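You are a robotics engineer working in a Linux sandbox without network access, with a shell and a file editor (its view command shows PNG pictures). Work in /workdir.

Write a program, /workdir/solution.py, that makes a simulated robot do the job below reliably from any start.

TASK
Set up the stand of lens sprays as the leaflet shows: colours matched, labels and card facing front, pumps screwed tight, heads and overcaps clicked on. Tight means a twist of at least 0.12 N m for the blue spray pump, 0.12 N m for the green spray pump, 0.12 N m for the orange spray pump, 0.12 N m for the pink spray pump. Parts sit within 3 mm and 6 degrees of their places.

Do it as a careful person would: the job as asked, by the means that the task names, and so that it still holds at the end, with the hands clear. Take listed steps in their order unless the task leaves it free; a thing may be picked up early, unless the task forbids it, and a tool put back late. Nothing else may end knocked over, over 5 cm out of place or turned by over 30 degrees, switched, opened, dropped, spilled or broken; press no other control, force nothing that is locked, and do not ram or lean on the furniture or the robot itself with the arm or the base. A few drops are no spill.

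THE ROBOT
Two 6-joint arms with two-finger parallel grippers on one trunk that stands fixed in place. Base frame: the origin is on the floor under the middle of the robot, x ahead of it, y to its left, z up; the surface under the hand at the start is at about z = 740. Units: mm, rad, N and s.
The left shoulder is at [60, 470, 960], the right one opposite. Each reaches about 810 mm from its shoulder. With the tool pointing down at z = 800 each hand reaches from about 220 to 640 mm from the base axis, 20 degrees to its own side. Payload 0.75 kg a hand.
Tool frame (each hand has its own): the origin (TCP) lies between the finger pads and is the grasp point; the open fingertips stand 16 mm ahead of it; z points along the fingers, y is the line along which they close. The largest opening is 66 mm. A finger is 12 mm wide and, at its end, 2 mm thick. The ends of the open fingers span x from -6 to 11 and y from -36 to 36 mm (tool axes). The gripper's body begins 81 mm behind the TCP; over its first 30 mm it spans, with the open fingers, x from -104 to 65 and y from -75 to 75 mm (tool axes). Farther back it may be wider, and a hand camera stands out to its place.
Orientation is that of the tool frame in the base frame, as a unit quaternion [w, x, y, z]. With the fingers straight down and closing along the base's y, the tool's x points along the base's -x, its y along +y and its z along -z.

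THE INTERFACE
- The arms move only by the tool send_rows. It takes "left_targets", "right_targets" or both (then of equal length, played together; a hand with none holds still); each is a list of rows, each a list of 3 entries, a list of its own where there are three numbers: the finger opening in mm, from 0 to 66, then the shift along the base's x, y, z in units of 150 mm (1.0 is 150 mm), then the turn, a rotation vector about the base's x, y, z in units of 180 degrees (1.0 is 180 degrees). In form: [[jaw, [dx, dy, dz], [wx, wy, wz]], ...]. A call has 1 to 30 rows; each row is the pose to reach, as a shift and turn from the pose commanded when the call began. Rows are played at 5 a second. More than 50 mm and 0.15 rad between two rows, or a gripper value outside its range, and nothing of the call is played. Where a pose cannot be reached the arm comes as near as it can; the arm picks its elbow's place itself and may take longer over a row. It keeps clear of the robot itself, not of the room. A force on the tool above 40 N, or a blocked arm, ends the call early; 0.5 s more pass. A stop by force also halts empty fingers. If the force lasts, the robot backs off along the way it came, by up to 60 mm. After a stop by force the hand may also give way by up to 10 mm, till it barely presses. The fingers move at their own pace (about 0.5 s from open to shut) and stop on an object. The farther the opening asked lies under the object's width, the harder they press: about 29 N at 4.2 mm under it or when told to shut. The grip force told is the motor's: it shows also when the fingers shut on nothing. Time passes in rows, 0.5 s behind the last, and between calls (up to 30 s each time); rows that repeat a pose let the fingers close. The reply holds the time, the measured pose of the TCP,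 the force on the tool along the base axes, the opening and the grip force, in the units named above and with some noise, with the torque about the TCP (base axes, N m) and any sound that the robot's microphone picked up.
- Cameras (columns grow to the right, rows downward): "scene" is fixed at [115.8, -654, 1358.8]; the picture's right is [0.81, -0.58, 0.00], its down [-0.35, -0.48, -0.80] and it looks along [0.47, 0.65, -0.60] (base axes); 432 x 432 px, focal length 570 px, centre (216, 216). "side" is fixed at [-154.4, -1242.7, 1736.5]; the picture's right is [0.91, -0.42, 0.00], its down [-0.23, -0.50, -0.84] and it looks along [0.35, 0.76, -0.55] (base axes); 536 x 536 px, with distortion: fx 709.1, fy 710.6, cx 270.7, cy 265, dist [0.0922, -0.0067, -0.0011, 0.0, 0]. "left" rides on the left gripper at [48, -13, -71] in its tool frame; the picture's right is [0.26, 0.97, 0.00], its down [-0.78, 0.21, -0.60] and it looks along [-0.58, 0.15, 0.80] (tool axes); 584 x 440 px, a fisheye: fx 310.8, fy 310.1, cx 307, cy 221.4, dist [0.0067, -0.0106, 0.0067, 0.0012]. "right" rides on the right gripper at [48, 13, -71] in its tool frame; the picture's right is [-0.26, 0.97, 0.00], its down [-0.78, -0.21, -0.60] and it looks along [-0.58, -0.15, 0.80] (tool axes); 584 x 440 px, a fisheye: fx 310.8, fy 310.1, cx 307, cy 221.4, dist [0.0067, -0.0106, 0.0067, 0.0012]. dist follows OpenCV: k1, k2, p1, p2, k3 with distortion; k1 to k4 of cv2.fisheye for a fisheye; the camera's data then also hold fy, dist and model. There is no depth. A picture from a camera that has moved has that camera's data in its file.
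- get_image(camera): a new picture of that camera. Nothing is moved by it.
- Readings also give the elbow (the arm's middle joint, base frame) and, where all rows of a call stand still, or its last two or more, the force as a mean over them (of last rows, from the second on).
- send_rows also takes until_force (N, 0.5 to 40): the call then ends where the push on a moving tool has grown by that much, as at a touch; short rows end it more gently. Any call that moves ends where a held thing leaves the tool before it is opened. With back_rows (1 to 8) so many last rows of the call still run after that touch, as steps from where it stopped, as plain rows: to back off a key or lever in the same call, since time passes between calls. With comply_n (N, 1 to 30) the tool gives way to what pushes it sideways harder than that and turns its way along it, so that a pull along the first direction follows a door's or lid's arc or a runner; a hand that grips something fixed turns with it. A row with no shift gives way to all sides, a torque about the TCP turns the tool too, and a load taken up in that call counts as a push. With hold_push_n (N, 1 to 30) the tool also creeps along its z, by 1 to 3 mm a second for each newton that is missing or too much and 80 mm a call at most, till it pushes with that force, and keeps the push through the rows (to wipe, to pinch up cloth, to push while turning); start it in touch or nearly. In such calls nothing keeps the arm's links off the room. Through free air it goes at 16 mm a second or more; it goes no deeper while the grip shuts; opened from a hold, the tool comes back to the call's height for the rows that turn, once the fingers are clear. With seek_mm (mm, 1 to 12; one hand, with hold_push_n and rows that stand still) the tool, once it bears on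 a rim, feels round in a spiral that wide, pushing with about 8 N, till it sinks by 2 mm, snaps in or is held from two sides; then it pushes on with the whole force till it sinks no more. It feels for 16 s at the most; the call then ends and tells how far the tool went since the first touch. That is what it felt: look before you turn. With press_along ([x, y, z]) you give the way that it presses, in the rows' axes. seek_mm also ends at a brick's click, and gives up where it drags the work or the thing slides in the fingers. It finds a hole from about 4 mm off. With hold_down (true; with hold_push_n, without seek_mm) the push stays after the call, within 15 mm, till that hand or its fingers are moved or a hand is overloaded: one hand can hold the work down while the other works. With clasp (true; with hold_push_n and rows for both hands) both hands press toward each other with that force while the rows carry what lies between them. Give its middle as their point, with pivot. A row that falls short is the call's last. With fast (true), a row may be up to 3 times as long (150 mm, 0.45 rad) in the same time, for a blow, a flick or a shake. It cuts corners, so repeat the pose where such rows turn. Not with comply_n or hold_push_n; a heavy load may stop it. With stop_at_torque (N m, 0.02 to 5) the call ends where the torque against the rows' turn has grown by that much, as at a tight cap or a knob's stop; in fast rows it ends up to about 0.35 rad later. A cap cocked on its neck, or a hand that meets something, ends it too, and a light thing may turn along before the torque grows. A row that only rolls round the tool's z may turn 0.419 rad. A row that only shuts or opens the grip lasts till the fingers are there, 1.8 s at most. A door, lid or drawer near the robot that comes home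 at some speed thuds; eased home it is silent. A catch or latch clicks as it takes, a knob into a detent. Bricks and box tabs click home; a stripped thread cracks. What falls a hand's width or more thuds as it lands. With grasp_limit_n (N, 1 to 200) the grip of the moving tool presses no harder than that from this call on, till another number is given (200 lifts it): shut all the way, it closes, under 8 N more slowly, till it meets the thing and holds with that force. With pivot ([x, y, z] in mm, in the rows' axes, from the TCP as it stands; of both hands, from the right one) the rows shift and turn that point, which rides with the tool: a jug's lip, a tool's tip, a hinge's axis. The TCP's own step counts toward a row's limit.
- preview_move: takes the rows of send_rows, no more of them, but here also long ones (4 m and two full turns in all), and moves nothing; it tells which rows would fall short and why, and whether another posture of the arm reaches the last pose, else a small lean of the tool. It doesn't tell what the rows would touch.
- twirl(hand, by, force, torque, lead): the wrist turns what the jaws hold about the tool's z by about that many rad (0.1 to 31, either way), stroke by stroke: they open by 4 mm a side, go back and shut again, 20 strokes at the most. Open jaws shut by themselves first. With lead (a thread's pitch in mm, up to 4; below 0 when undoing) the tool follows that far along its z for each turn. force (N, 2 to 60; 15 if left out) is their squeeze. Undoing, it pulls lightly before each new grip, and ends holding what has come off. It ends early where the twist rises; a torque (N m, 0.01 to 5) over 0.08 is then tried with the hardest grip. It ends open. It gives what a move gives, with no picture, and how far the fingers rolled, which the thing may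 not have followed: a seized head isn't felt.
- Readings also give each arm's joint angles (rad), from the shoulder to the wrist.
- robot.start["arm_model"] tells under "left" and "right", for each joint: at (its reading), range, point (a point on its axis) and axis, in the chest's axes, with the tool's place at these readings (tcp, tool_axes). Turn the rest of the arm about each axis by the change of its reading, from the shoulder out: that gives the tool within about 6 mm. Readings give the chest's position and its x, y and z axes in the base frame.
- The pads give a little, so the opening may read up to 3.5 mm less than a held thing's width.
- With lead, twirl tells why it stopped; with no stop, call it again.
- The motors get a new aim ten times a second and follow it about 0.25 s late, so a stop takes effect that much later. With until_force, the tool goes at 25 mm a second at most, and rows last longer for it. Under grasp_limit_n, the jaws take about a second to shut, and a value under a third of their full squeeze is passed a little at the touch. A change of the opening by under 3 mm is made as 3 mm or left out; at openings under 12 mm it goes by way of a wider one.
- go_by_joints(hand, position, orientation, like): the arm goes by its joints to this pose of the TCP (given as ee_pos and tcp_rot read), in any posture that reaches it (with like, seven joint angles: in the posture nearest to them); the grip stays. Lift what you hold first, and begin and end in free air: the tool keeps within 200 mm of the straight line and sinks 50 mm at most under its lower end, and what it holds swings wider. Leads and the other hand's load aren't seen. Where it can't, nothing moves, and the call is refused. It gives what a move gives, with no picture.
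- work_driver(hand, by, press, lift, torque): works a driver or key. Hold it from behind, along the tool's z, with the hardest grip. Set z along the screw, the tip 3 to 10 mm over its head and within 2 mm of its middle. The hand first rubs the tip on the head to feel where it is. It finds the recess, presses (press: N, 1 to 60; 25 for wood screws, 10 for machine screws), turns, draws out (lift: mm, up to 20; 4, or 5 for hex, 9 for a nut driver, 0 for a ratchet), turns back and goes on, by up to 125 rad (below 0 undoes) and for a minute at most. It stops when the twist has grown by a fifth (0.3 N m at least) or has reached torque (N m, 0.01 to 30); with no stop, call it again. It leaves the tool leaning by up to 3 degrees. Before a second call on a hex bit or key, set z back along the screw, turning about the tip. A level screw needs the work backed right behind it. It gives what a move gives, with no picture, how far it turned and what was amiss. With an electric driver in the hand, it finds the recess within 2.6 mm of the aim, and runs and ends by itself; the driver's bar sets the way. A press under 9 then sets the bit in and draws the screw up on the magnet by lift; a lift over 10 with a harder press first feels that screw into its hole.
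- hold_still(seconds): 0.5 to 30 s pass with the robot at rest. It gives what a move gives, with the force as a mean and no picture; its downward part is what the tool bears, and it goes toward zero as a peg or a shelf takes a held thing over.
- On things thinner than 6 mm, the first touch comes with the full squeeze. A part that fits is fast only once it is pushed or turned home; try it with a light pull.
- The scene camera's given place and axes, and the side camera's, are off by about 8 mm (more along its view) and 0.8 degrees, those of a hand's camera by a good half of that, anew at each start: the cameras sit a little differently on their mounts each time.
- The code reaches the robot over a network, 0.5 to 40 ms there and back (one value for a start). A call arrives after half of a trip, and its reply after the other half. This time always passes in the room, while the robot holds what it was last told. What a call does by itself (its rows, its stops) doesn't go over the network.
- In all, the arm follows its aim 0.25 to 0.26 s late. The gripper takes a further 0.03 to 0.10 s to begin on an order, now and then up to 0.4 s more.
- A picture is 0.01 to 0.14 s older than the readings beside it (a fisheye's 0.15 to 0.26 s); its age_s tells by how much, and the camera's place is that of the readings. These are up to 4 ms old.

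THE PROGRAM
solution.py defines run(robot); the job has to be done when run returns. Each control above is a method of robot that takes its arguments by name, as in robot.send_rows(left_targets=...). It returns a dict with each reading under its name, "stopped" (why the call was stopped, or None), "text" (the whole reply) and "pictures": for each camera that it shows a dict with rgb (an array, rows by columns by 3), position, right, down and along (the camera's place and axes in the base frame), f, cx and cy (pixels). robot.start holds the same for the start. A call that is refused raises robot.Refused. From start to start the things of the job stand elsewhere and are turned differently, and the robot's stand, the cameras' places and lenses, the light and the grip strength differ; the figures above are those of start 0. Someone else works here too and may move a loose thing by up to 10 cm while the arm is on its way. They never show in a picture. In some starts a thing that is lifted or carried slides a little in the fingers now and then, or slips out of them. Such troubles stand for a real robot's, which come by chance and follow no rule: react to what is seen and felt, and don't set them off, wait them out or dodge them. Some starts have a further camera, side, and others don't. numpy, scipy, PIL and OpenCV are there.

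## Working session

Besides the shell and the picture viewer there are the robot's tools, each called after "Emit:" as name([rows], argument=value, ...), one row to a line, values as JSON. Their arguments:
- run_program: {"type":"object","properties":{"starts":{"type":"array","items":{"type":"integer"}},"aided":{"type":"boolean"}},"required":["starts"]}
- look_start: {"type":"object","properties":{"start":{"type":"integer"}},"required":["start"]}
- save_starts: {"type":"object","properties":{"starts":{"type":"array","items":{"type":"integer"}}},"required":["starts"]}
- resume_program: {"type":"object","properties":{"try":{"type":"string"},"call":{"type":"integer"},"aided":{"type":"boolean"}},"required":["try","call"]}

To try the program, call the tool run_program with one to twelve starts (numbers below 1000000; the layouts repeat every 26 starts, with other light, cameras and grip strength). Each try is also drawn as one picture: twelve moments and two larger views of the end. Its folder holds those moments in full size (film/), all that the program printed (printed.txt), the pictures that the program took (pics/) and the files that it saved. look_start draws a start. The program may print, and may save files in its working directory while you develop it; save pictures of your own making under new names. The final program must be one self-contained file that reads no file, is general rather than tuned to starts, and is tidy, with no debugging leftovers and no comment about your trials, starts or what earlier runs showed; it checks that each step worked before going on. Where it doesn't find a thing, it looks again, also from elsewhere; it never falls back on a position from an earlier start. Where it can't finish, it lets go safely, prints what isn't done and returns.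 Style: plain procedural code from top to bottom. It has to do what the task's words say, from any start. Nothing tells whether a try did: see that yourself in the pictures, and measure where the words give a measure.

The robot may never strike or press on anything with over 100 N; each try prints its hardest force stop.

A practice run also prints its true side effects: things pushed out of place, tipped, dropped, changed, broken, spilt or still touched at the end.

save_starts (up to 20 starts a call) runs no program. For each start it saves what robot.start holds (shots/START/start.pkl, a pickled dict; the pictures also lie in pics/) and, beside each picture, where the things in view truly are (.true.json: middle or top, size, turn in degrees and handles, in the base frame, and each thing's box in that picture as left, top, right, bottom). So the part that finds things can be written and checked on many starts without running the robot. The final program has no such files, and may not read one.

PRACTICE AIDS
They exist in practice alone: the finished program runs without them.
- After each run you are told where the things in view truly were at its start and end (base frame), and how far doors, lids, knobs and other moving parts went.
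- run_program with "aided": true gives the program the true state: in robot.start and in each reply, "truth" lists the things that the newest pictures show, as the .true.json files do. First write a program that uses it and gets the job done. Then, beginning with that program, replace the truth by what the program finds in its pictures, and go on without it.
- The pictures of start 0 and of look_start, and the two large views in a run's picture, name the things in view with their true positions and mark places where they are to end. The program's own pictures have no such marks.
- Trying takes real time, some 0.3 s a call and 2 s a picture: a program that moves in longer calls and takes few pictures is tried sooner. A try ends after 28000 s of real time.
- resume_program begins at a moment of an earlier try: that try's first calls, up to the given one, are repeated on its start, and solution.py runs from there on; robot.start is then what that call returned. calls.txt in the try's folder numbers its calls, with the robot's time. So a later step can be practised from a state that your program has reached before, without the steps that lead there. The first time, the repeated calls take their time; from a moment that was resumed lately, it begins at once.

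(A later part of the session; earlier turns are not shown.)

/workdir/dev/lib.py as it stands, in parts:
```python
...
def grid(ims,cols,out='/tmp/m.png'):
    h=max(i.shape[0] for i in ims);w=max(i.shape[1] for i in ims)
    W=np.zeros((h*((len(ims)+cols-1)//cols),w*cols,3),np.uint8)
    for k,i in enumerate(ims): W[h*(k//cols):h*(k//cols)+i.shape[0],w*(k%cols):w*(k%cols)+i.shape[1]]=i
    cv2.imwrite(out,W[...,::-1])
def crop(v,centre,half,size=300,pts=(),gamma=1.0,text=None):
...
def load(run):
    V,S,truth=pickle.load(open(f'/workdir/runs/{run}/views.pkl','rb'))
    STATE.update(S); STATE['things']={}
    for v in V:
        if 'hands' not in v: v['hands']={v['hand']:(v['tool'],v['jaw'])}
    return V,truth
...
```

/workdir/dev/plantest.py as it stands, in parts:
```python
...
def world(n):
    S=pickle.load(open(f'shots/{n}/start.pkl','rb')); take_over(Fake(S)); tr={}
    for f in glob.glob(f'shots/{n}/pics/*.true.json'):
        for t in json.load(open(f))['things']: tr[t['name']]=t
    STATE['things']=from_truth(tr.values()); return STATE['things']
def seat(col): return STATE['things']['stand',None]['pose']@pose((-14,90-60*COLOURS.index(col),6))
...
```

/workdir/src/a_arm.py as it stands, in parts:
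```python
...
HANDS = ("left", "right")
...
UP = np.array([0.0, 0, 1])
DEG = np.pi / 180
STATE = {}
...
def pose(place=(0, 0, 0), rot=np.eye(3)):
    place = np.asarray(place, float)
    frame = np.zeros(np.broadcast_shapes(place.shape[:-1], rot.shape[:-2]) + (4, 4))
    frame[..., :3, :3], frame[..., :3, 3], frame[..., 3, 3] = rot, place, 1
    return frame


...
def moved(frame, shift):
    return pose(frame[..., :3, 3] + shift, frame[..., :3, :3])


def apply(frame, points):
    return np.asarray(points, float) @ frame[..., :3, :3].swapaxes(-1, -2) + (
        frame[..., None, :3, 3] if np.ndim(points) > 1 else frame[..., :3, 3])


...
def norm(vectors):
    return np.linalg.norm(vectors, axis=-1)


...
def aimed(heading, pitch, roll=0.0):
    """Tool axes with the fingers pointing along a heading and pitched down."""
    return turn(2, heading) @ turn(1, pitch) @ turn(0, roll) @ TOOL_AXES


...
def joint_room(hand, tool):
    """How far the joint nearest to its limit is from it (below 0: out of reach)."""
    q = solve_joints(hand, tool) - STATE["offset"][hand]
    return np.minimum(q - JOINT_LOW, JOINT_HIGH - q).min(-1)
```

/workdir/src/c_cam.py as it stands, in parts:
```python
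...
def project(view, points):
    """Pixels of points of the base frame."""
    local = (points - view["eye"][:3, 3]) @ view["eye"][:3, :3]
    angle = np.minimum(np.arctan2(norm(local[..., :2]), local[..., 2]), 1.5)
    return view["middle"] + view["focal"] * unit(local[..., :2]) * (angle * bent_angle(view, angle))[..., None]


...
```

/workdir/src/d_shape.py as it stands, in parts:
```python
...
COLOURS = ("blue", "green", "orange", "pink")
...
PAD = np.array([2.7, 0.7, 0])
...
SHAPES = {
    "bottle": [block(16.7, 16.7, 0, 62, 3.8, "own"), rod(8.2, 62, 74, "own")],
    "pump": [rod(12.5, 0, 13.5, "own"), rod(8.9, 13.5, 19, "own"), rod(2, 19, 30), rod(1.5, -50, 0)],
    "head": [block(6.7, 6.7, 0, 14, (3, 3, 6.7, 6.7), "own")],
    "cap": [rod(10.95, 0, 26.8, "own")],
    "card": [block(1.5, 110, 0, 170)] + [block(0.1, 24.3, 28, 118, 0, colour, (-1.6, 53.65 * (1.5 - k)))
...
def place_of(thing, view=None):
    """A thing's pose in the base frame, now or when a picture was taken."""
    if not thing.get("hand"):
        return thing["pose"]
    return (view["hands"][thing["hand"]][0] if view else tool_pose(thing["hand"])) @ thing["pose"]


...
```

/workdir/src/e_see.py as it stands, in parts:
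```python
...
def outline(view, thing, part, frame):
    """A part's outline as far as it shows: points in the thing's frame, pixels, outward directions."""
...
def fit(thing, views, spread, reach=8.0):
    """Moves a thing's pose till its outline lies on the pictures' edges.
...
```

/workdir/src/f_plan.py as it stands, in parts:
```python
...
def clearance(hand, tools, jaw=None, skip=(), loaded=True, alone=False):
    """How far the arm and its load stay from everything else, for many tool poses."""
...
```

```bash
cd /workdir && cat src/g_grasp.py src/h_ops.py dev/dbg.py dev/common.py dev/e5.py dev/lib.py dev/fake.py dev/plantest.py
```

```text
# ---------------------------------------------------------------- choosing grasps
# A grasp is the tool's pose in the frame of the thing. Where no single grasp serves at both
# ends of a move, the thing is set down on the way and taken anew.

# height on the thing, depth between the fingers, width, step between headings, cost
HOLDS = {"bottle": [(50, 4, 33.5, 90, 0), (48, 18, 33.5, 90, 3), (14, 18, 33.5, 90, 5), (70.5, 10.5, 16.5, 15, 5)],
         "pump": [(9.3, 10, 25, 15, 0)],
         "head": [(10, 10, 13.5, 90, 0), (8.5, 13, 13.5, 90, 4)],
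         "cap": [(14, 9, 22, 15, 0)]}
LIFT = {"bottle": 38, "pump": 72, "head": 22, "cap": 26, "card": 35}


def grasps_for(kind):
    """Grasps with their widths and costs."""
    found = []
    if kind == "card":
        spots = [(y, 158, np.arange(30, 151, 10)) for y in (0, -45, 45)] + [
            (102, 158, np.arange(0, 61, 10)), (-102, 158, np.arange(120, 181, 10))]
        for y, z, pitches in spots:
            for pitch in pitches * DEG:
                for rot in aimed(-90 * DEG, pitch, np.array([0, np.pi])):
                    found.append((pose((0, y, z) - rot @ (PAD + (0, 0, 2)), rot), 3, abs(y) / 15))
    for height, depth, width, step, cost in HOLDS.get(kind, ()):
        for heading in np.arange(0, 360, step) * DEG:
            for rot in aimed(heading, np.arange(-175, 181, 5 if step == 90 or heading % (np.pi / 2) < 0.01 else 10) * DEG):
                if width > 30 or kind != "bottle" or rot[2, 2] < 0:
                    found.append((pose(height * UP - rot @ (PAD + (0, 0, depth)), rot), width, cost))
    return [np.array(column) for column in zip(*found)]


def backed_off(tools, share=1.0):
    """Where the open hand waits before it closes in on a grasp."""
    return moved(tools, share * (14 * UP - 30 * tools[..., :3, 2]))


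def posture_cost(hand, tools, kind):
    """How awkward tool poses are for taking or setting down; infinite where they can't be had."""
    steep, flipped = np.arcsin(np.clip(-tools[..., 2, 2], -1, 1)) / DEG, tools[..., 2, 0] > 0.3
    fair = (np.abs(tools[..., 2, 1]) < 0.12) & (steep > (-5 if kind == "card" else 28))
    room = np.min([joint_room(hand, t) for t in (tools[fair], moved(tools[fair], LIFT[kind] * UP), backed_off(tools[fair]))], 0)
    cost = np.full(fair.shape, np.inf)
    cost[fair] = np.where(room > 0, 5 * np.maximum(1 - room / 0.3, 0) ** 2, np.inf)
    return cost + ((steep - 62) / (40 if kind == "card" else 18)) ** 2 + 3 * flipped


def crowding_cost(hand, tools, widths, thing, at_rest):
    """The cost of coming near to other things on the way in and out of grasps."""
    cost = np.zeros(len(tools))
    for width in np.unique(widths):
        own = tools[widths == width]
        ways = np.concatenate([own, backed_off(own, 0.4), backed_off(own)])
        gap = clearance(hand, ways, min(width + (26 if at_rest is None else 12), 66), () if at_rest else (thing,), False, True)
        gap = np.minimum(gap.reshape(3, -1).min(0), clearance(hand, moved(own, LIFT[thing["kind"]] * UP), width, (thing,), False, True))
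        cost[widths == width] = np.where(gap > 0.5, 2 * np.maximum(1 - gap / 4, 0), np.inf)
    return cost


def resting(kind, place, rot):
    """The pose of a thing that rests, turned so, with its middle over a place."""
    parts = SHAPES[kind]
    low = min((part["corners"] @ rot.T)[:, 2].min() for part in parts)
    return pose(np.asarray(place) - (rot @ parts[0]["middle"]) * (1, 1, 0) - low * UP, rot)


def free_spots(thing, count=6):
    """Places on the mat with room around them."""
    grid = np.array([(x, y, 0) for x in np.arange(-160, 70, 15) for y in np.arange(-250, 251, 15)], float)
    spots = apply(STATE["things"]["mat", None]["pose"], grid)
    room = gaps(spots + 12 * UP, 0, (thing, STATE["things"]["mat", None]), 90.0)
    merit, chosen = room - 0.12 * np.abs(spots[:, 1]) - 0.1 * np.abs(spots[:, 0] - 400), []
    merit[room < (45 if thing["kind"] == "bottle" else 28)] = -np.inf
    while len(chosen) < count and merit.max() > -np.inf:
        chosen.append(spots[merit.argmax()])
        merit[norm(spots - chosen[-1]) < 75] = -np.inf
    return chosen


def is_upright(thing):
    return place_of(thing)[2, 2] > 0.9


def turned(frame, step):
    """A pose turned about its own z in all steps of so many degrees."""
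    return list(frame @ pose(rot=turn(2, np.arange(0, 360, step) * DEG)))


def way_stations(thing):
    """Poses in which a thing may be set down on its way."""
    kind, stations = thing["kind"], []
    rots = [] if kind in ("pump", "card") else [np.eye(3)]
    if not is_upright(thing) and kind != "card":
        rots += list(turn(1, np.pi / 2) @ turn(2, np.arange(4) * np.pi / 2))
    for spot in free_spots(thing) if rots else ():
        stations += [resting(kind, spot, turn(2, yaw) @ rot) for rot in rots for yaw in np.arange(0, 360, 30) * DEG]
    return stations


def plan_move(thing, goals, stations=()):
    """The first leg of the best way to a goal: hand, grasp, width, both end poses, and whether it ends there."""
    kind, frame = thing["kind"], place_of(thing)
    middle = apply(frame, SHAPES[kind][0]["middle"])
    askew = np.array([0, -7, 7, -14, 14, -21, 21] if kind in ("bottle", "card") else [0])
    starts = [pose(middle) @ pose(rot=turn(2, angle * DEG)) @ pose(-middle) @ frame for angle in askew]
    grasps, widths, extra = grasps_for(kind)
    poses = np.array(starts + list(goals) + list(stations))
    tools = poses[:, None] @ grasps
    if kind == "card":
        tools[:len(starts), :, :3, 3] = tools[0, :, :3, 3]
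    cost = np.hstack([posture_cost(hand, tools, kind) + extra / 2 for hand in HANDS])
    first, last = len(starts), len(starts) + len(goals)
    cost[:first] += (np.abs(askew) / 1.6)[:, None]
    checked = np.zeros(len(poses), bool)
    while True:
        onward = np.where((np.arange(len(poses)) >= first) & (np.arange(len(poses)) < last), 0, np.inf)
        for _ in range(4):
            by_grasp = (cost + onward[:, None]).min(0)
            onward[last:] = (cost[last:] + by_grasp).min(1) + 7
        if not np.isfinite((cost[:first] + by_grasp).min()):
            return None
        rows, columns = [(cost[:first] + by_grasp).min(1).argmin()], []
        while not first <= rows[-1] < last:
            columns.append((cost[rows[-1]] + by_grasp).argmin())
            rows.append((cost[:, columns[-1]] + onward).argmin())
        if checked[rows].all():
            break
        for row in np.array(rows)[~checked[rows]]:
            checked[row] = True
            for hand, part in zip(HANDS, np.split(cost[row], 2)):
                fair = np.isfinite(part)
                part[fair] += crowding_cost(hand, tools[row, fair], widths[fair], thing, None if 0 < row < first else row == 0)
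    number, k = divmod(columns[0], len(grasps))
    STATE["dbg"] = [(HANDS[c // len(grasps)], widths[c % len(grasps)], [(np.round(np.array([np.arctan2(t[1, 2], t[0, 2]), np.arcsin(-t[2, 2])]) / DEG).tolist(), "F" * int(t[2, 0] > .3), round(float(cost[r, c]), 1)) for r in rows[i:i + 2] for t in [tools[r, c % len(grasps)]]]) for i, c in enumerate(columns)], askew[rows[0]]
    return {"hand": HANDS[number], "grasp": grasps[k], "width": widths[k], "take": inverse(frame) @ tools[rows[0], k],
            "goal": poses[rows[1]], "last": rows[1] < last, "askew": rows[0] > 0}
# ---------------------------------------------------------------- taking and setting down

def middle_of(thing):
    return apply(place_of(thing), SHAPES[thing["kind"]][0]["middle"])


def has_heading(thing):
    return thing["kind"] not in ("pump", "cap") or not is_upright(thing)


def fit_resting(thing, views, wide=4.0):
    return fit(thing, views, [wide, wide, 1.0, 0, 0.03 * (thing["kind"] == "card"), 0.04 * wide * has_heading(thing)], 2 * wide)


def grip(hand, force):
    play(hand, [], jaw=0, rest=7, grasp_limit_n=force)
    return opening(hand)


def take(thing, plan, force):
    hand, kind = plan["hand"], thing["kind"]
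    park(OTHER[hand])
    jaw = min(plan["width"] + (26 if plan["askew"] else 12), 66)
    travel(hand, backed_off(place_of(thing) @ plan["take"], 1.3), jaw=jaw)
    views = [look(hand)]
    b = thing["pose"]
    note("hover fit", fit_resting(thing, views), thing["pose"][:3, 3] - b[:3, 3], thing["doubt"][:3])
    slide(hand, backed_off(place_of(thing) @ plan["take"], 0.35), pace=12, rest=1)
    views.append(look(hand))
    b = thing["pose"]
    note("near fit", fit_resting(thing, views, 2), thing["pose"][:3, 3] - b[:3, 3], thing["doubt"][:3])
    goal = place_of(thing) @ plan["take"]
    slide(hand, moved(goal, 3 * UP), pace=6)
    note("settle", settle(hand, goal, PAD + (0, 0, 10), within=0.9, slack=0.8))
    width = grip(hand, force)
    thing.update(pose=inverse(tool_pose(hand)) @ place_of(thing), hand=hand)
    note("width", width, STATE["reading"][hand + "_gripper_force"], "in hand", thing["pose"][:3, 3] - inverse(plan["grasp"])[:3, 3])
    centre_in_hand(thing, plan)
    slide(hand, moved(tool_pose(hand), LIFT[kind] * UP), step=6, pace=8, rest=1)
    fit_held(thing, [look(hand)])


def centre_in_hand(thing, plan):
    """The closing fingers centre a thing between them and square it to their faces."""
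    nominal, now = inverse(plan["grasp"]), thing["pose"]
    contact = apply(plan["grasp"], PAD + (0, 0, 8))
    rot = turn(1, rotvec(now[:3, :3] @ nominal[:3, :3].T)[1]) @ nominal[:3, :3]
    thing["pose"] = pose(apply(now, contact) * (1, 0, 1) + (0, PAD[1], 0) - rot @ contact, rot)


def fit_held(thing, views):
    b = thing["pose"]
    result = fit(thing, views, [1.5, 0.4, 1.5, 0.015, 0.05, 0.015], 4)
    note("held fit", result, STATE["dbg"][0][:3], STATE["dbg"][0][3:6] / DEG, thing["doubt"] * [1, 1, 1, 57, 57, 57])
    return result


def lower(hand, goal, spot, step=2.0, lead=7.0):
    """Lowers a spot of the tool along the plumb line to its goal; returns how far above that it bears on something."""
    target, side = apply(goal, spot), np.zeros(3)
    aim = apply(tool_pose(hand), spot)[2] - target[2]
    while True:
        miss = apply(tool_pose(hand), spot) - target
        r = STATE["reading"]
        note("   lower", round(aim, 1), miss, r[hand + "_wrist_force"], heard())
        if miss[2] < 0.3 or miss[2] - aim > lead:
            return miss[2]
        aim, side = aim - step, np.clip(side - 0.5 * miss * (1, 1, 0), -3, 3)
        drive(hand, [solve_joints(hand, moved(goal, side + aim * UP))], pace=step)


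def heard():
    return "".join(line for line in STATE["reading"]["text"].split("\n") if "sound" in line.lower() or "click" in line.lower())


def press(hand, spot, forces):
    for force in forces:
        tool = tool_pose(hand)
        drive(hand, [joints(hand)], force=-force * UP, point=apply(tool, spot), pace=3, rest=2)
        note("   press", force, apply(tool_pose(hand), spot), STATE["reading"][hand + "_mean force"], heard())


def let_go(thing, width):
    hand = thing["hand"]
    drive(hand, [joints(hand)], pace=4)
    thing.update(pose=place_of(thing), hand=None)
    set_jaw(hand, width + 10)
    slide(hand, backed_off(tool_pose(hand), 1.2), pace=8, rest=1)
import pickle, time
np.set_printoptions(precision=2, suppress=True, linewidth=170)
VIEWS=[]
_look=look
def look(hand):
    v=_look(hand); VIEWS.append(v); return v
def dump():
    pickle.dump((VIEWS,{k:v for k,v in STATE.items() if k not in('robot',)},STATE['robot'].start.get('truth')),open('views.pkl','wb'))
def note(*a):
    print('%4d'%len(VIEWS),*[str(x).replace('np.float64','').replace('np.int64','') if not isinstance(x,float) else round(x,2) for x in a])
_call=call
TEXTS=[]
def call(name,**k):
    r=_call(name,**k); TEXTS.append((name,r['text'])); return r
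_dump=dump
def dump():
    _dump(); pickle.dump(TEXTS,open('texts.pkl','wb'))
SURVEY=[(300,330,950,0,100,0),(420,340,940,-35,80,25),(490,210,970,-35,55,-25),(470,60,960,-15,60,35),(400,-30,960,-45,70,0),(370,30,930,-30,95,-25),(290,130,1010,5,75,20),(270,0,930,-15,105,40),(400,170,930,-5,85,-50),(330,230,910,-30,60,0),(430,270,1010,0,95,0)]
KIND={'bottle':'bottle','pump':'pump','head':'head','overcap':'cap','card':'card'}
def from_truth(truth):
    th={}
    for t in truth:
        w=t['name'].split()
        if w[-1] not in KIND: continue
        kind=KIND[w[-1]]; col=w[0] if kind!='card' else None
        R=turn(2,(t['yaw']+90)*DEG)
        if t['tilt']>45: R=turn(2,t['yaw']*DEG)@turn(1,90*DEG)
        cz={'bottle':37,'pump':-10,'head':7,'cap':13.5,'card':85}[kind]
        th[kind,col]=dict(kind=kind,colour=col,pose=pose(np.array(t['centre'])-R@[0,0,cz],R))
    C=th['card',None]['pose'][:3,3]
    for k in ('stand','fixtures','mat'): th[k,None]=dict(kind=k,colour=None,pose=pose(C+(-117,-160,-1)))
    return th
def survey():
    views=[]
    for h in HANDS:
        park(OTHER[h]); s=-SIDE[h]; own=[]
        for x,y,z,a,p,r in SURVEY:
            travel(h,pose([x,s*y-30*(s<0),z],aimed(s*a*DEG,p*DEG,s*r*DEG))); own.append(look(h))
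        find_mount(h,own); views+=own
    for v in views: place_view(v,STATE['offset'][v['hand']],STATE['mount'][v['hand']])
    m={h:STATE['mount'][h].copy() for h in HANDS}
    calibrate(views)
    for h in HANDS: print(h,STATE['offset'][h]/DEG,STATE['mount'][h][:3],(STATE['mount'][h]-m[h])*[1,1,1,57,57,57])
    return views
def aided_world(robot):
    take_over(robot)
    views=survey()
    tr={}
    for r in [robot.start]+[call('get_image',camera='scene')]:
        for t in r['truth']: tr[t['name']]=t
    th=STATE['things']=from_truth(tr.values())
    for k,t in th.items():
        if k[0] in('fixtures','mat'): continue
        fit(t,views,[4,4,3,0,0.03*(k[0]=='card'),0.2*has_heading(t)])
    for k in('fixtures','mat'): th[k,None]['pose']=th['stand',None]['pose']
    return th
def truth(*names):
    r=call('get_image',camera='scene')
    for t in r['truth']:
        if any(n in t['name'] for n in names): note('TRUE',t['name'],t['centre'],t['yaw'],t['tilt'],t['foot_top_z'])
def seat(col): return STATE['things']['stand',None]['pose']@pose((-14,90-60*COLOURS.index(col),6))
def hover(thing,goal,h,base=None,second=True):
    hand=thing['hand']
    travel(hand,moved(goal@inverse(thing['pose']),(h+12)*UP))
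    vs=[look(hand)]
    slide(hand,moved(goal@inverse(thing['pose']),(h+4)*UP),pace=5,rest=1); vs.append(look(hand))
    fit_held(thing,vs)
    if base:
        b=base['pose']; note('base own',fit_resting(base,vs,1.5),base['pose'][:3,3]-b[:3,3],base['doubt'][:3])
    if second:
        v=watch(OTHER[hand],goal[:3,3]+(h+5)*UP,thing,vs[-1:],distance=60)
        if v:
            vs.append(v); fit_held(thing,vs)
            if base: b=base['pose']; note('base both',fit_resting(base,vs,1.5),base['pose'][:3,3]-b[:3,3],base['doubt'][:3])
    return vs
def run(robot):
  try:
    th=aided_world(robot); col='orange'
    b=th['bottle',col]
    while True:
        p=plan_move(b,[seat(col)],way_stations(b)); note('plan',STATE['dbg']); h=p['hand']
        take(b,p,20)
        goal=p['goal']; H=24 if p['last'] else 2
        hover(b,goal,H,th['stand',None] if p['last'] else None,False)
        if p['last']: goal=seat(col)
        T=goal@inverse(b['pose']); spot=b['pose'][:3,3]
        note('settle',settle(h,moved(T,(H+2)*UP),spot))
        lower(h,moved(T,-6*UP),spot,3)
        let_go(b,p['width']); v=look(h); p0=b['pose']; note('after',fit_resting(b,[v]),b['pose'][:3,3]-p0[:3,3],(inverse(seat(col))@b['pose'])[:3,3]); truth(col+' atom')
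        if p['last']: break
    u=th['pump',col]
    p=plan_move(u,turned(b['pose']@pose((0,0,63)),15)); note('plan',STATE['dbg']); h=p['hand']
    take(u,p,20)
    hover(u,p['goal'],62,b)
    goal=pose(apply(b['pose'],[0,0,63]),p['goal'][:3,:3]); T=goal@inverse(u['pose'])
    note('settle',settle(h,moved(T,64*UP),apply(u['pose'],[0,0,-50])))
    lower(h,moved(T,16*UP),u['pose'][:3,3],8,12)
    vs=[look(h),look(OTHER[h])]; fit_held(u,vs); T=goal@inverse(u['pose'])
    note('settle',settle(h,moved(T,13*UP),u['pose'][:3,3]))
    lower(h,T,u['pose'][:3,3],2)
    look(OTHER[h]); truth(col+' spray p')
    let_go(u,25); look(h); look(OTHER[h]); truth(col+' spray p')
  finally: dump()
import pickle,time,sys,glob
exec(''.join(open(f).read() for f in sorted(glob.glob('/workdir/src/[a-y]_*.py'))))
np.set_printoptions(precision=2,suppress=True,linewidth=170)
def grid(ims,cols,out='/tmp/m.png'):
    h=max(i.shape[0] for i in ims);w=max(i.shape[1] for i in ims)
    W=np.zeros((h*((len(ims)+cols-1)//cols),w*cols,3),np.uint8)
    for k,i in enumerate(ims): W[h*(k//cols):h*(k//cols)+i.shape[0],w*(k%cols):w*(k%cols)+i.shape[1]]=i
    cv2.imwrite(out,W[...,::-1])
def crop(v,centre,half,size=300,pts=(),gamma=1.0,text=None):
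    s=size/(2*half); c=np.asarray(centre,float)
    M=np.array([[-s,0,size/2+s*c[0]],[0,-s,size/2+s*c[1]]])
    im=cv2.warpAffine(v['rgb'],M,(size,size),flags=cv2.INTER_CUBIC)
    if gamma!=1: im=((im/255.)**gamma*255).astype(np.uint8)
    for P,col in pts:
        for p in np.reshape(P,(-1,2)): cv2.circle(im,tuple(np.round((M@[*p,1])*8).astype(int)),8,col,-1,shift=3)
    if text: cv2.putText(im,str(text),(2,12),0,0.45,(255,255,0))
    return im
def load(run):
    V,S,truth=pickle.load(open(f'/workdir/runs/{run}/views.pkl','rb'))
    STATE.update(S); STATE['things']={}
    for v in V:
        if 'hands' not in v: v['hands']={v['hand']:(v['tool'],v['jaw'])}
    return V,truth
exec(open('/workdir/dev/common.py').read())
def show(v,thing,half=None,size=300,gamma=1.0,text=None,edges=True):
    fr=place_of(thing,v); pts=[]; parts=[p for p in SHAPES[thing['kind']] if p['paint']]
    for p in parts:
        P,px,n=outline(v,thing,p,fr)
        if len(P): pts.append((px,(255,255,255)))
    allp=project(v,apply(fr,np.vstack([p['corners'] for p in parts])))
    c=(allp.min(0)+allp.max(0))/2
    return crop(v,c,half or np.ptp(allp,axis=0).max()*.7+4,size,pts if edges else (),gamma,text)
def plane_view(v,origin,ex,ey,half,res,step,gamma=.8):
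    hx,hy=half
    U,W=np.meshgrid(np.arange(-hx,hx,res),np.arange(-hy,hy,res))
    P=origin+U[...,None]*np.asarray(ex,float)-W[...,None]*np.asarray(ey,float)
    im=cv2.remap(v['rgb'],project(v,P).astype(np.float32),None,cv2.INTER_CUBIC); im=((im/255.)**gamma*255).astype(np.uint8); o=im.copy()
    for g in np.arange(-(hx//step)*step,hx,step): x=int(round((g+hx)/res)); cv2.line(o,(x,0),(x,9999),(255,255,255) if g else (255,0,0),1)
    for g in np.arange(-(hy//step)*step,hy,step): x=int(round((g+hy)/res)); cv2.line(o,(0,x),(9999,x),(255,255,255) if g else (255,0,0),1)
    return cv2.addWeighted(im,.65,o,.35,0)
def side_view(v,origin,half,res,step,gamma=.8):
    d=unit((origin-v['eye'][:3,3])*(1,1,0)); return plane_view(v,origin,np.cross(d,UP),UP,half,res,step,gamma)
# a kinematic stand-in for the robot, to catch programming errors offline
class Fake:
    class Refused(Exception): pass
    def __init__(s,start):
        s.start=start; s.q={h:read_arm(h,start)[0] for h in HANDS}; s.jaw={h:66. for h in HANDS}; s.n=0; s.clock=0
    def reply(s):
        r={'text':'','stopped':None,'clock':s.clock}; s.n+=1
        for h in HANDS:
            q=s.q[h]
            r[h+'_joint angles']=np.insert(q,2,0); r[h+'_ee_pos']=forward(h,q)[:3,3]; r[h+'_grip_width']=s.jaw[h]; r[h+'_wrist_force']=r[h+'_ft_torque']=[0,0,0]
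        return r
    def go_by_joints(s,hand,position,orientation,like): return s.reply()
    def send_rows(s,**k):
        for h in HANDS:
            if h+'_targets' in k:
                j,d,w=k[h+'_targets'][-1]; T=forward(h,STATE['aim'][h]); T=pose(T[:3,3]+np.array(d)*150,spin(np.array(w)*np.pi)@T[:3,:3]); a=solve_joints(h,T); s.q[h]=a+sag(h,a)-FRICTION*STATE['drag'][h]; s.jaw[h]=j; s.clock+=len(k[h+'_targets'])/5+.5
        return s.reply()
    def get_image(s,camera): return {"pictures":s.start["pictures"]}
exec(open('/workdir/dev/lib.py').read()); exec(open('/workdir/dev/fake.py').read())
import json
def world(n):
    S=pickle.load(open(f'shots/{n}/start.pkl','rb')); take_over(Fake(S)); tr={}
    for f in glob.glob(f'shots/{n}/pics/*.true.json'):
        for t in json.load(open(f))['things']: tr[t['name']]=t
    STATE['things']=from_truth(tr.values()); return STATE['things']
def seat(col): return STATE['things']['stand',None]['pose']@pose((-14,90-60*COLOURS.index(col),6))
if __name__=='__main__':
  for n in map(int,sys.argv[1:]):
    th=world(n); print('==',n,th['card',None]['pose'][:2,3])
    todo=[c for c in COLOURS if ('bottle',c) in th]; todo.sort(key=lambda c:th['bottle',c]['pose'][0,3]>th['card',None]['pose'][0,3])
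    for c in todo:
        t=th['bottle',c]; t0=time.time(); p=plan_move(t,[seat(c)],way_stations(t)); hid=t['pose'][0,3]>th['card',None]['pose'][0,3]
        if p is None and hid:
            card=th.pop(('card',None)); p=plan_move(t,[seat(c)],way_stations(t)); th['card',None]=card; print(' NEEDS CARD AWAY',end='')
        if hid or p is None or len(STATE['dbg'][0])>2 or max(x[2] for l in STATE['dbg'][0] for x in l[2])>6: print(' ',c,t['pose'][:2,3].round(),p and str(STATE['dbg']).replace('np.float64','').replace('np.int64',''),round(time.time()-t0,1))
        t['pose']=seat(c)
    p=plan_move(th['card',None],[th['stand',None]['pose']@pose((30,0,10))]); print('  card',p and (p['grasp'][:3,3].round(),str(STATE['dbg']).replace('np.float64','').replace('np.int64','')))
```

```bash
cd /workdir && cat runs/008_start2/printed.txt | cut -c1-260 | head -150; ls runs/008_start2 runs/008_start2/pics | head -80
```

```text
left [ 1.05  0.13 -0.13 -3.58 -0.03  0.97] [ 2.27  0.09 -4.39] [ 0.33 -0.28 -0.41  0.13 -0.11  0.07]
right [ 0.05  0.1  -0.24  0.37 -0.69 -1.26] [-0.34  0.85  0.18] [ 0.03  0.11 -0.19  0.16 -0.05 -0.05]
  22 plan ([('left', (33.5), [([7.0, 60.0], '', 0.0), ([-90.0, 60.0], '', 0.0)])], (0))
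  23 hover fit ((0.6145833333333334), (59)) [1.03 0.14 0.34] [0.77 0.52 0.59]
  24 near fit ((0.5076142131979695), (100)) [-0.57  0.23 -0.04] [0.55 0.37 0.52]
  24 settle [-0.79  0.13 -0.15]
  24 width 33.3 18.9 in hand [ 0.42  0.28 -0.18]
  25 held fit ((0.41237113402061853), (40)) [ 0.19 -0.2   0.23] [-0.11 -0.29  0.01] [0.58 0.31 0.62 0.42 1.08 0.56]
  27 held fit ((0.6715686274509803), (137)) [ 0.79 -0.19 -1.01] [-0.23 -1.97  0.13] [0.37 0.26 0.35 0.28 0.44 0.35]
  27 base own ((1.0), (71)) [-0.92 -0.01  0.84] [0.35 1.5  0.45]
  27 settle [ 0.15  0.16 -0.63]
  27    lower 32.6 [-0.15 -0.16 32.63] [-9.5, 9.2, 1.2] 
  27    lower 29.6 [ 0.84  0.52 31.12] [-3.9, 3.7, 1.6] 
  27    lower 26.6 [ 0.52 -0.4  30.48] [1.0, 0.1, 3.1] 
  27    lower 23.6 [-0.46  0.41 23.83] [2.5, -3.4, 2.4] 
  27    lower 20.6 [-0.17  0.47 20.97] [-9.9, 8.4, 1.0] 
  27    lower 17.6 [ 0.65 -0.59 20.26] [-1.6, 2.2, 3.9] 
  27    lower 14.6 [-0.34 -0.04 14.68] [3.0, -3.1, 2.7] 
  27    lower 11.6 [ 0.02 -0.07 11.75] [-7.6, 7.0, 2.2] 
  27    lower 8.6 [-0.11  0.14  8.51] [-2.2, 3.8, 3.8] 
  27    lower 5.6 [-0.07 -0.13  8.58] [-7.0, 7.6, 5.2] 
  27    lower 2.6 [ 1.34 -0.95  8.53] [0.8, 1.0, 10.0] 
  27    lower -0.4 [ 1.62 -1.41  8.29] [3.9, 0.5, 12.8] 
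  28 after ((0.9855072463768116), (68)) [-0.57  2.16  1.06] [0.92 0.9  3.46]
  28 TRUE orange atomiser bottle [460.0, -10.0, 796.0] -90.0 0 [759.0, 833.0]
  28 plan ([('right', (25), [([45.0, 55.0], '', 1.9), ([90.0, 56.0], '', 0.8)])], (0))
  29 hover fit ((0.875), (35)) [-0.38  0.92  0.3 ] [1.   0.94 0.8 ]
  30 near fit ((0.4588235294117647), (39)) [-0.29 -0.2   0.23] [0.8  0.72 0.74]
  30 settle [ 0.42 -0.41  0.28]
  30 width 24.1 19.1 in hand [-0.19 -0.58 -0.25]
  31 held fit ((0.47368421052631576), (27)) [0.9  0.13 0.1 ] [-0.03 -0.47 -0.01] [0.56 0.32 1.05 0.81 2.14 0.83]
  33 held fit ((0.6666666666666666), (76)) [ 0.14 -0.   -1.02] [ 0.22 -2.1  -0.18] [0.43 0.27 0.63 0.72 1.33 0.8 ]
  33 base own ((1.0), (55)) [-0.59 -2.86 -0.29] [0.35 0.66 0.77]
  34 held fit ((0.5632911392405063), (89)) [-0.3  -0.16  0.61] [ 0.17 -1.06 -0.15] [0.39 0.26 0.43 0.72 1.32 0.8 ]
  34 base both ((1.0), (55)) [-0.1  -0.51  0.32] [0.35 0.64 0.76]
  34 settle [-0.38 -0.02 -0.03]
  34    lower 48.0 [ 0.66 -0.59 48.03] [-8.8, -7.3, -0.1] 
  34    lower 40.0 [ 0.83 -0.53 43.61] [-3.3, -3.8, 6.0] 
  34    lower 32.0 [ 0.58  4.35 42.85] [0.9, 0.5, 9.5] 
  34    lower 24.0 [ 0.3   7.96 41.82] [2.9, 4.3, 13.5] 
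  36 held fit ((0.39603960396039606), (40)) [-0.44  0.09  0.38] [-0.02  1.66  0.01] [0.51 0.29 0.51 0.78 2.23 0.82]
  36 settle [-2.23 -1.41 -2.79]
  36    lower 15.8 [ 2.23  1.41 15.79] [-5.9, -4.8, 0.5] 
  36    lower 13.8 [-1.71 -1.29  8.73] [10.7, 9.3, -3.7] 
  36    lower 11.8 [-1.08 -0.74  8.72] [1.2, 0.1, -4.1] 
  36    lower 9.8 [ 0.84  1.07 10.76] [-9.5, -7.6, 1.2] 
  36    lower 7.8 [-0.53  0.36  7.54] [3.9, 1.8, 3.9] 
  36    lower 5.8 [-0.58  0.49  7.55] [-5.8, -5.4, 3.4] 
  36    lower 3.8 [-0.38  1.    6.55] [-7.5, -6.2, 0.1] 
  36    lower 1.8 [-0.13  0.34  1.82] [0.8, -0.3, 3.1] 
  36    lower -0.2 [0.16 0.47 1.73] [-3.7, -2.7, 3.1] 
  36    lower -2.2 [0.67 1.38 1.46] [5.0, 4.1, 8.4] 
  36    lower -4.2 [0.56 1.6  1.56] [1.5, 1.8, 7.8] 
  36    lower -6.2 [0.54 1.56 1.47] [3.7, 1.9, 9.5] 
  37 TRUE orange spray pump [460.0, -10.0, 817.0] -40.0 0 [777.0, 857.0]
  39 TRUE orange spray pump [460.0, -10.0, 817.0] -40.0 0 [777.0, 857.0]
runs/008_start2:
calls.txt
film
film.png
pics
printed.txt
solution.py
texts.pkl
views.pkl

runs/008_start2/pics:
000_left.json
000_left.png
000_right.json
000_right.png
000_scene.json
000_scene.png
000_side.json
000_side.png
006_left.json
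006_left.png
008_left.json
008_left.png
011_left.json
011_left.png
013_left.json
013_left.png
015_left.json
015_left.png
018_left.json
018_left.png
020_left.json
020_left.png
022_left.json
022_left.png
025_left.json
025_left.png
027_left.json
027_left.png
030_left.json
030_left.png
033_right.json
033_right.png
036_right.json
036_right.png
038_right.json
038_right.png
040_right.json
040_right.png
043_right.json
043_right.png
045_right.json
045_right.png
047_right.json
047_right.png
050_right.json
050_right.png
052_right.json
052_right.png
055_right.json
055_right.png
057_right.json
057_right.png
058_scene.json
058_scene.png
062_left.json
062_left.png
065_left.json
065_left.png
071_left.json
071_left.png
075_left.json
075_left.png
077_left.json
077_left.png
099_left.json
099_left.png
100_scene.json
100_scene.png
104_right.json
```

```bash
cd /workdir && cat > /tmp/a.py <<'E'
exec(open('dev/lib.py').read())
V,tr=load('008_start2')
S=pickle.load(open('runs/008_start2/views.pkl','rb'))[1]
th=S['things']; STATE['things']=th
ims=[]
b=th['bottle','orange']['pose'][:3,3]
for i in range(30,39):
    v=V[i]
    c=project(v,b+[0,0,95]) if i>30 else np.array([300,200])
    d=norm(b+[0,0,95]-v['eye'][:3,3])
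    ims.append(crop(v,c,min(200,310*60/d),440,gamma=.8,text=f"{i} {v['hand']}"))
grid(ims,3)
E
python3 /tmp/a.py
```

```text
(no output)
```

View /tmp/m.png

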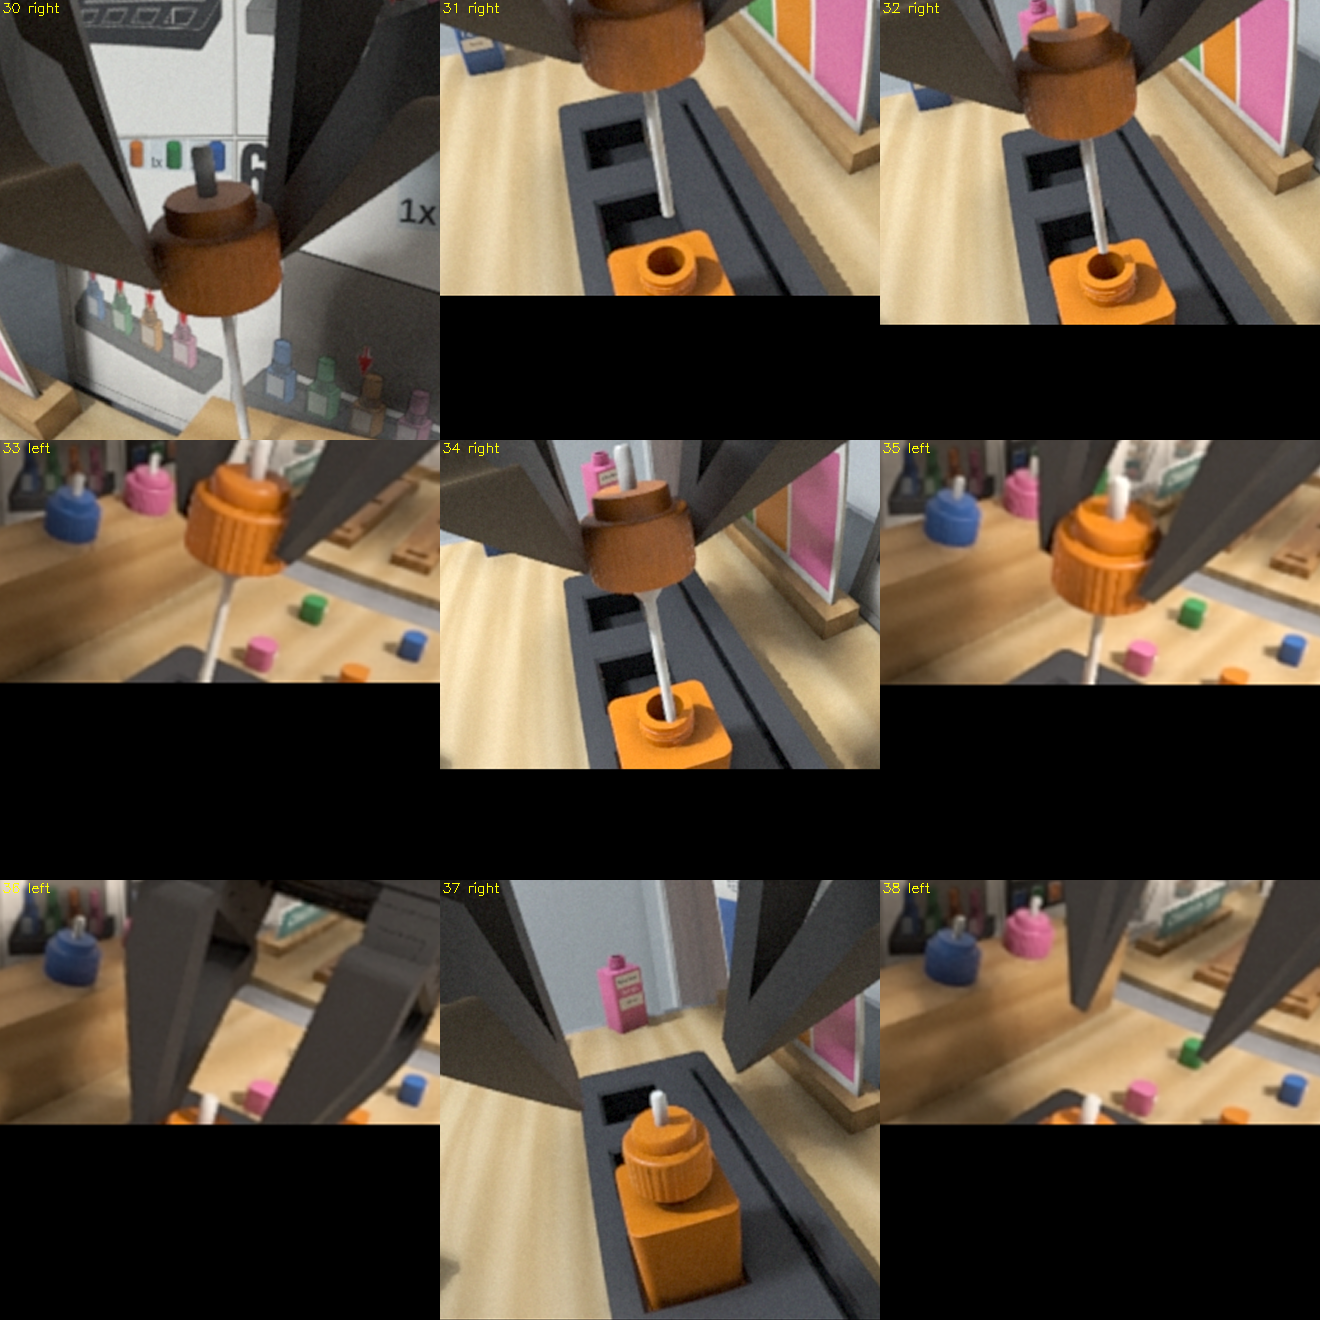

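```bash
cd /workdir && cat > /tmp/a.py <<'E'
exec(open('dev/lib.py').read())
V,tr=load('008_start2')
S=pickle.load(open('runs/008_start2/views.pkl','rb'))[1]
th=S['things']; STATE['things']=th
u=th['pump','orange']
# grasp nominal: vertical at the time of view 30
T=V[30]['hands']['right'][0]
print(T.round(2))
u['hand']='right'
R=T[:3,:3].T
u['pose']=pose((PAD+(0,0,10))-R@(9.3*UP),R)
ims=[]
def tube(v,u):
    fr=place_of(u,v); return project(v,apply(fr,np.array([[0,0,z] for z in list(np.arange(-50,0,5))+[19,24,30]])))
for rnd in range(2):
  for i in range(30,34):
    v=V[i]; fr=place_of(u,v); pts=[(tube(v,u),(255,0,0))]
    for p in SHAPES['pump'][:2]:
        P,px,n=outline(v,u,p,fr); pts.append((px,(255,255,255)))
    c=project(v,apply(fr,[0,0,-10])); d=norm(apply(fr,[0,0,-10])-v['eye'][:3,3])
    ims.append(crop(v,c,310*42/d,440,pts,gamma=.8,text=f"{i} {v['hand']}"))
  print(fit(u,V[30:34],[1.5,.4,1.5,.015,.05,.015],4),STATE['dbg'])
grid(ims,4)
E
python3 /tmp/a.py
```

```text
[[ -0.59  -0.7    0.4  587.43]
 [ -0.58   0.71   0.39 -53.66]
 [ -0.56   0.    -0.83 888.13]
 [  0.     0.     0.     1.  ]]
(np.float64(0.5258215962441315), np.int64(112)) (array([ 0.59,  0.02, -0.62,  0.  , -0.04, -0.  ,  0.3 ,  1.06, -0.65,  0.41,  0.65, -0.31, -0.41,  1.03,  0.16]), np.float64(0.4713054334554793))
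(np.float64(0.5305164319248826), np.int64(113)) (array([ 0.01,  0.  , -0.  ,  0.  , -0.01, -0.  ,  0.26,  1.06, -0.6 ,  0.45,  0.66, -0.37, -0.39,  1.06,  0.05]), np.float64(0.48484301256503093))
```

View /tmp/m.png

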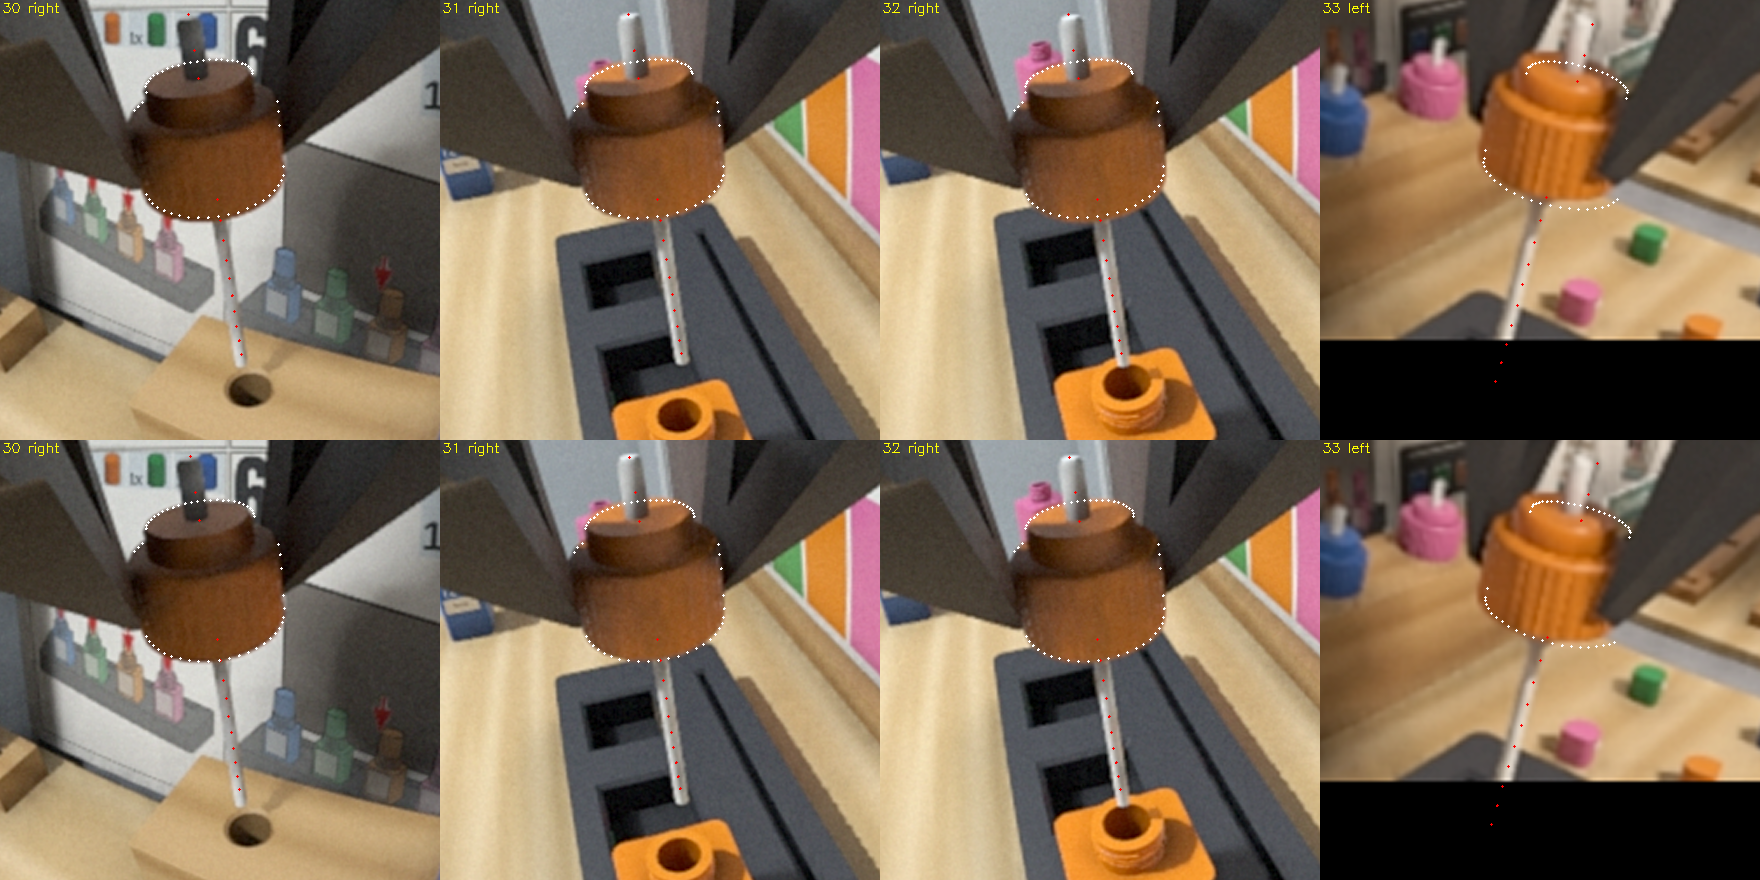

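```bash
cd /workdir && tail -5 runs/008_start2/calls.txt | cut -c1-200; python3 - <<'E'
import pickle
T=pickle.load(open('runs/008_start2/texts.pkl','rb'))
print(len(T)); print(T[-4][1][:1500])
E
cat > /tmp/a.py <<'E'
exec(open('dev/plantest.py').read().split("if __name__")[0])
for n in (2,15,14,24,5):
    th=world(n); print(n,th['card',None]['pose'][:2,3])
    for c in COLOURS:
        th['bottle',c]={'kind':'bottle','colour':c,'pose':moved(seat(c),4*UP)}
        th['pump',c]={'kind':'pump','colour':c,'pose':moved(seat(c),70*UP)}
    for c in COLOURS:
        u=th['pump',c]; out=[]
        for h in HANDS:
            for p in (45,55,65,75,85):
                hs=np.arange(-180,180,5); R=aimed(hs*DEG,p*DEG)
                T=pose(apply(u['pose'],[0,0,8])-R@(PAD+(0,0,10)),R)
                ok=(joint_room(h,T)>0.1)&(clearance(h,T,34,(u,),False,True)>2)
                if ok.any(): out.append(f"{h[0]}{p}:{hs[ok].min()}..{hs[ok].max()}({ok.sum()*5})")
        print('  ',c,*out)
E
python3 /tmp/a.py
```

```text
133 172.0 s send_rows
134 174.9 s send_rows
135 174.9 s get_image
136 174.9 s get_image
137 175.0 s get_image
137
clock: 174.9
left_ee_pos: [445.3, 69.2, 979.3]
left_tcp_rot: [0.41, 0.483, 0.71, -0.308]
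left_wrist_force: [-5.6, 4.3, 1.8]
left_ft_torque: [0.01, 0.04, -0.25]
left_grip_width: 43.4
left_gripper_force: 0.0
left_joint angles: [0.62, 0.304, 0.0, 1.808, 1.497, 0.541, -1.768]
left_elbow: [178.8, 384.9, 1228.0]
right_ee_pos: [458.5, -31.3, 885.7]
right_tcp_rot: [0.187, -0.678, 0.68, 0.207]
right_wrist_force: [9.3, 7.9, -2.6]
right_ft_torque: [0.14, -0.16, -0.1]
right_grip_width: 35.0
right_gripper_force: 0.1
right_joint angles: [0.688, 0.698, 0.0, 1.201, 0.555, 0.956, -1.138]
right_elbow: [243.8, -319.1, 1151.0]
right joints allow a turn about the tool's z of: [4.189, -1.92]
chest position: [0.0, 0.1, 959.7]
chest axes: [[1.0, 0.0, 0.0], [0.0, 1.0, 0.0], [0.0, 0.0, 1.0]]
2 [590. 180.]
   blue l45:-135..35(135) l55:-150..65(190) l65:-165..80(250) l75:-180..175(320) l85:-180..175(325) r45:25..85(30) r55:40..70(35)
   green l45:-105..35(100) l55:-135..40(180) l65:-140..45(190) l75:-145..50(200) l85:-180..175(280) r45:0..85(55) r55:0..105(110) r65:15..90(80)
   orange l45:-85..15(65) l55:-115..15(135) l65:-115..10(130) l75:-100..-5(100) r45:-25..105(95) r55:-25..120(150) r65:-25..120(150) r75:-20..115(140)
   pink l45:-85..-5(50) l55:-95..-10(90) l65:-75..-35(45) r45:-35..135(130) r55:-50..140(180) r65:-60..145(210) r75:-75..160(240) r85:-180..175(325)
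15 [690.  80.]
   blue l45:-85..0(80) l55:-80..-5(80) l65:-50..-40(15) r45:5..80(45) r55:15..70(60)
   green l45:-35..-25(15) r45:-15..85(60) r55:-15..90(110) r65:0..80(85)
   orange r45:-35..105(90) r55:-35..105(145) r65:-35..105(145) r75:-25..95(125)
   pink r45:-35..115(115) r55:-55..115(175) r65:-60..120(185) r75:-65..125(195) r85:-95..150(250)
14 [690. 130.]
   blue l45:-100..20(100) l55:-95..15(115) l65:-85..5(95) r45:35..35(5)
   green l45:-85..0(55) l55:-75..-10(70) r45:0..85(55) r55:10..75(70)
   orange l45:-35..-35(5) r45:-20..95(70) r55:-15..95(115) r65:-10..85(100)
   pink r45:-35..105(110) r55:-40..110(155) r65:-40..105(150) r75:-30..100(135)
24 [640. 180.]
   blue l45:-125..35(125) l55:-130..50(175) l65:-135..55(195) l75:-145..65(215) l85:-180..175(325)
   green l45:-105..25(90) l55:-115..30(150) l65:-115..25(145) l75:-105..15(125) r45:10..85(45) r55:20..80(65)
   orange l45:-85..5(55) l55:-95..0(100) l65:-85..-10(80) r45:-15..105(85) r55:-10..105(120) r65:-5..95(105) r75:35..55(25)
   pink l45:-85..-20(35) l55:-65..-35(35) r45:-35..115(115) r55:-35..120(160) r65:-35..120(160) r75:-35..115(155) r85:-5..85(95)
5 [590. 130.]
   blue l45:-135..35(135) l55:-140..45(175) l65:-145..50(200) l75:-155..60(220) l85:-180..175(325) r45:0..85(55) r55:5..100(100) r65:20..85(70)
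   green l45:-105..20(90) l55:-120..20(145) l65:-120..20(145) l75:-110..5(120) r45:-20..85(70) r55:-20..120(145) r65:-20..115(140) r75:-10..105(120)
   orange l45:-85..0(55) l55:-100..-5(100) l65:-85..-20(70) r45:-35..105(100) r55:-45..135(170) r65:-50..145(200) r75:-65..155(225) r85:-180..175(325)
   pink l45:-85..-30(25) r45:-35..140(140) r55:-75..155(205) r65:-90..170(265) r75:-180..175(325) r85:-180..175(325)
```

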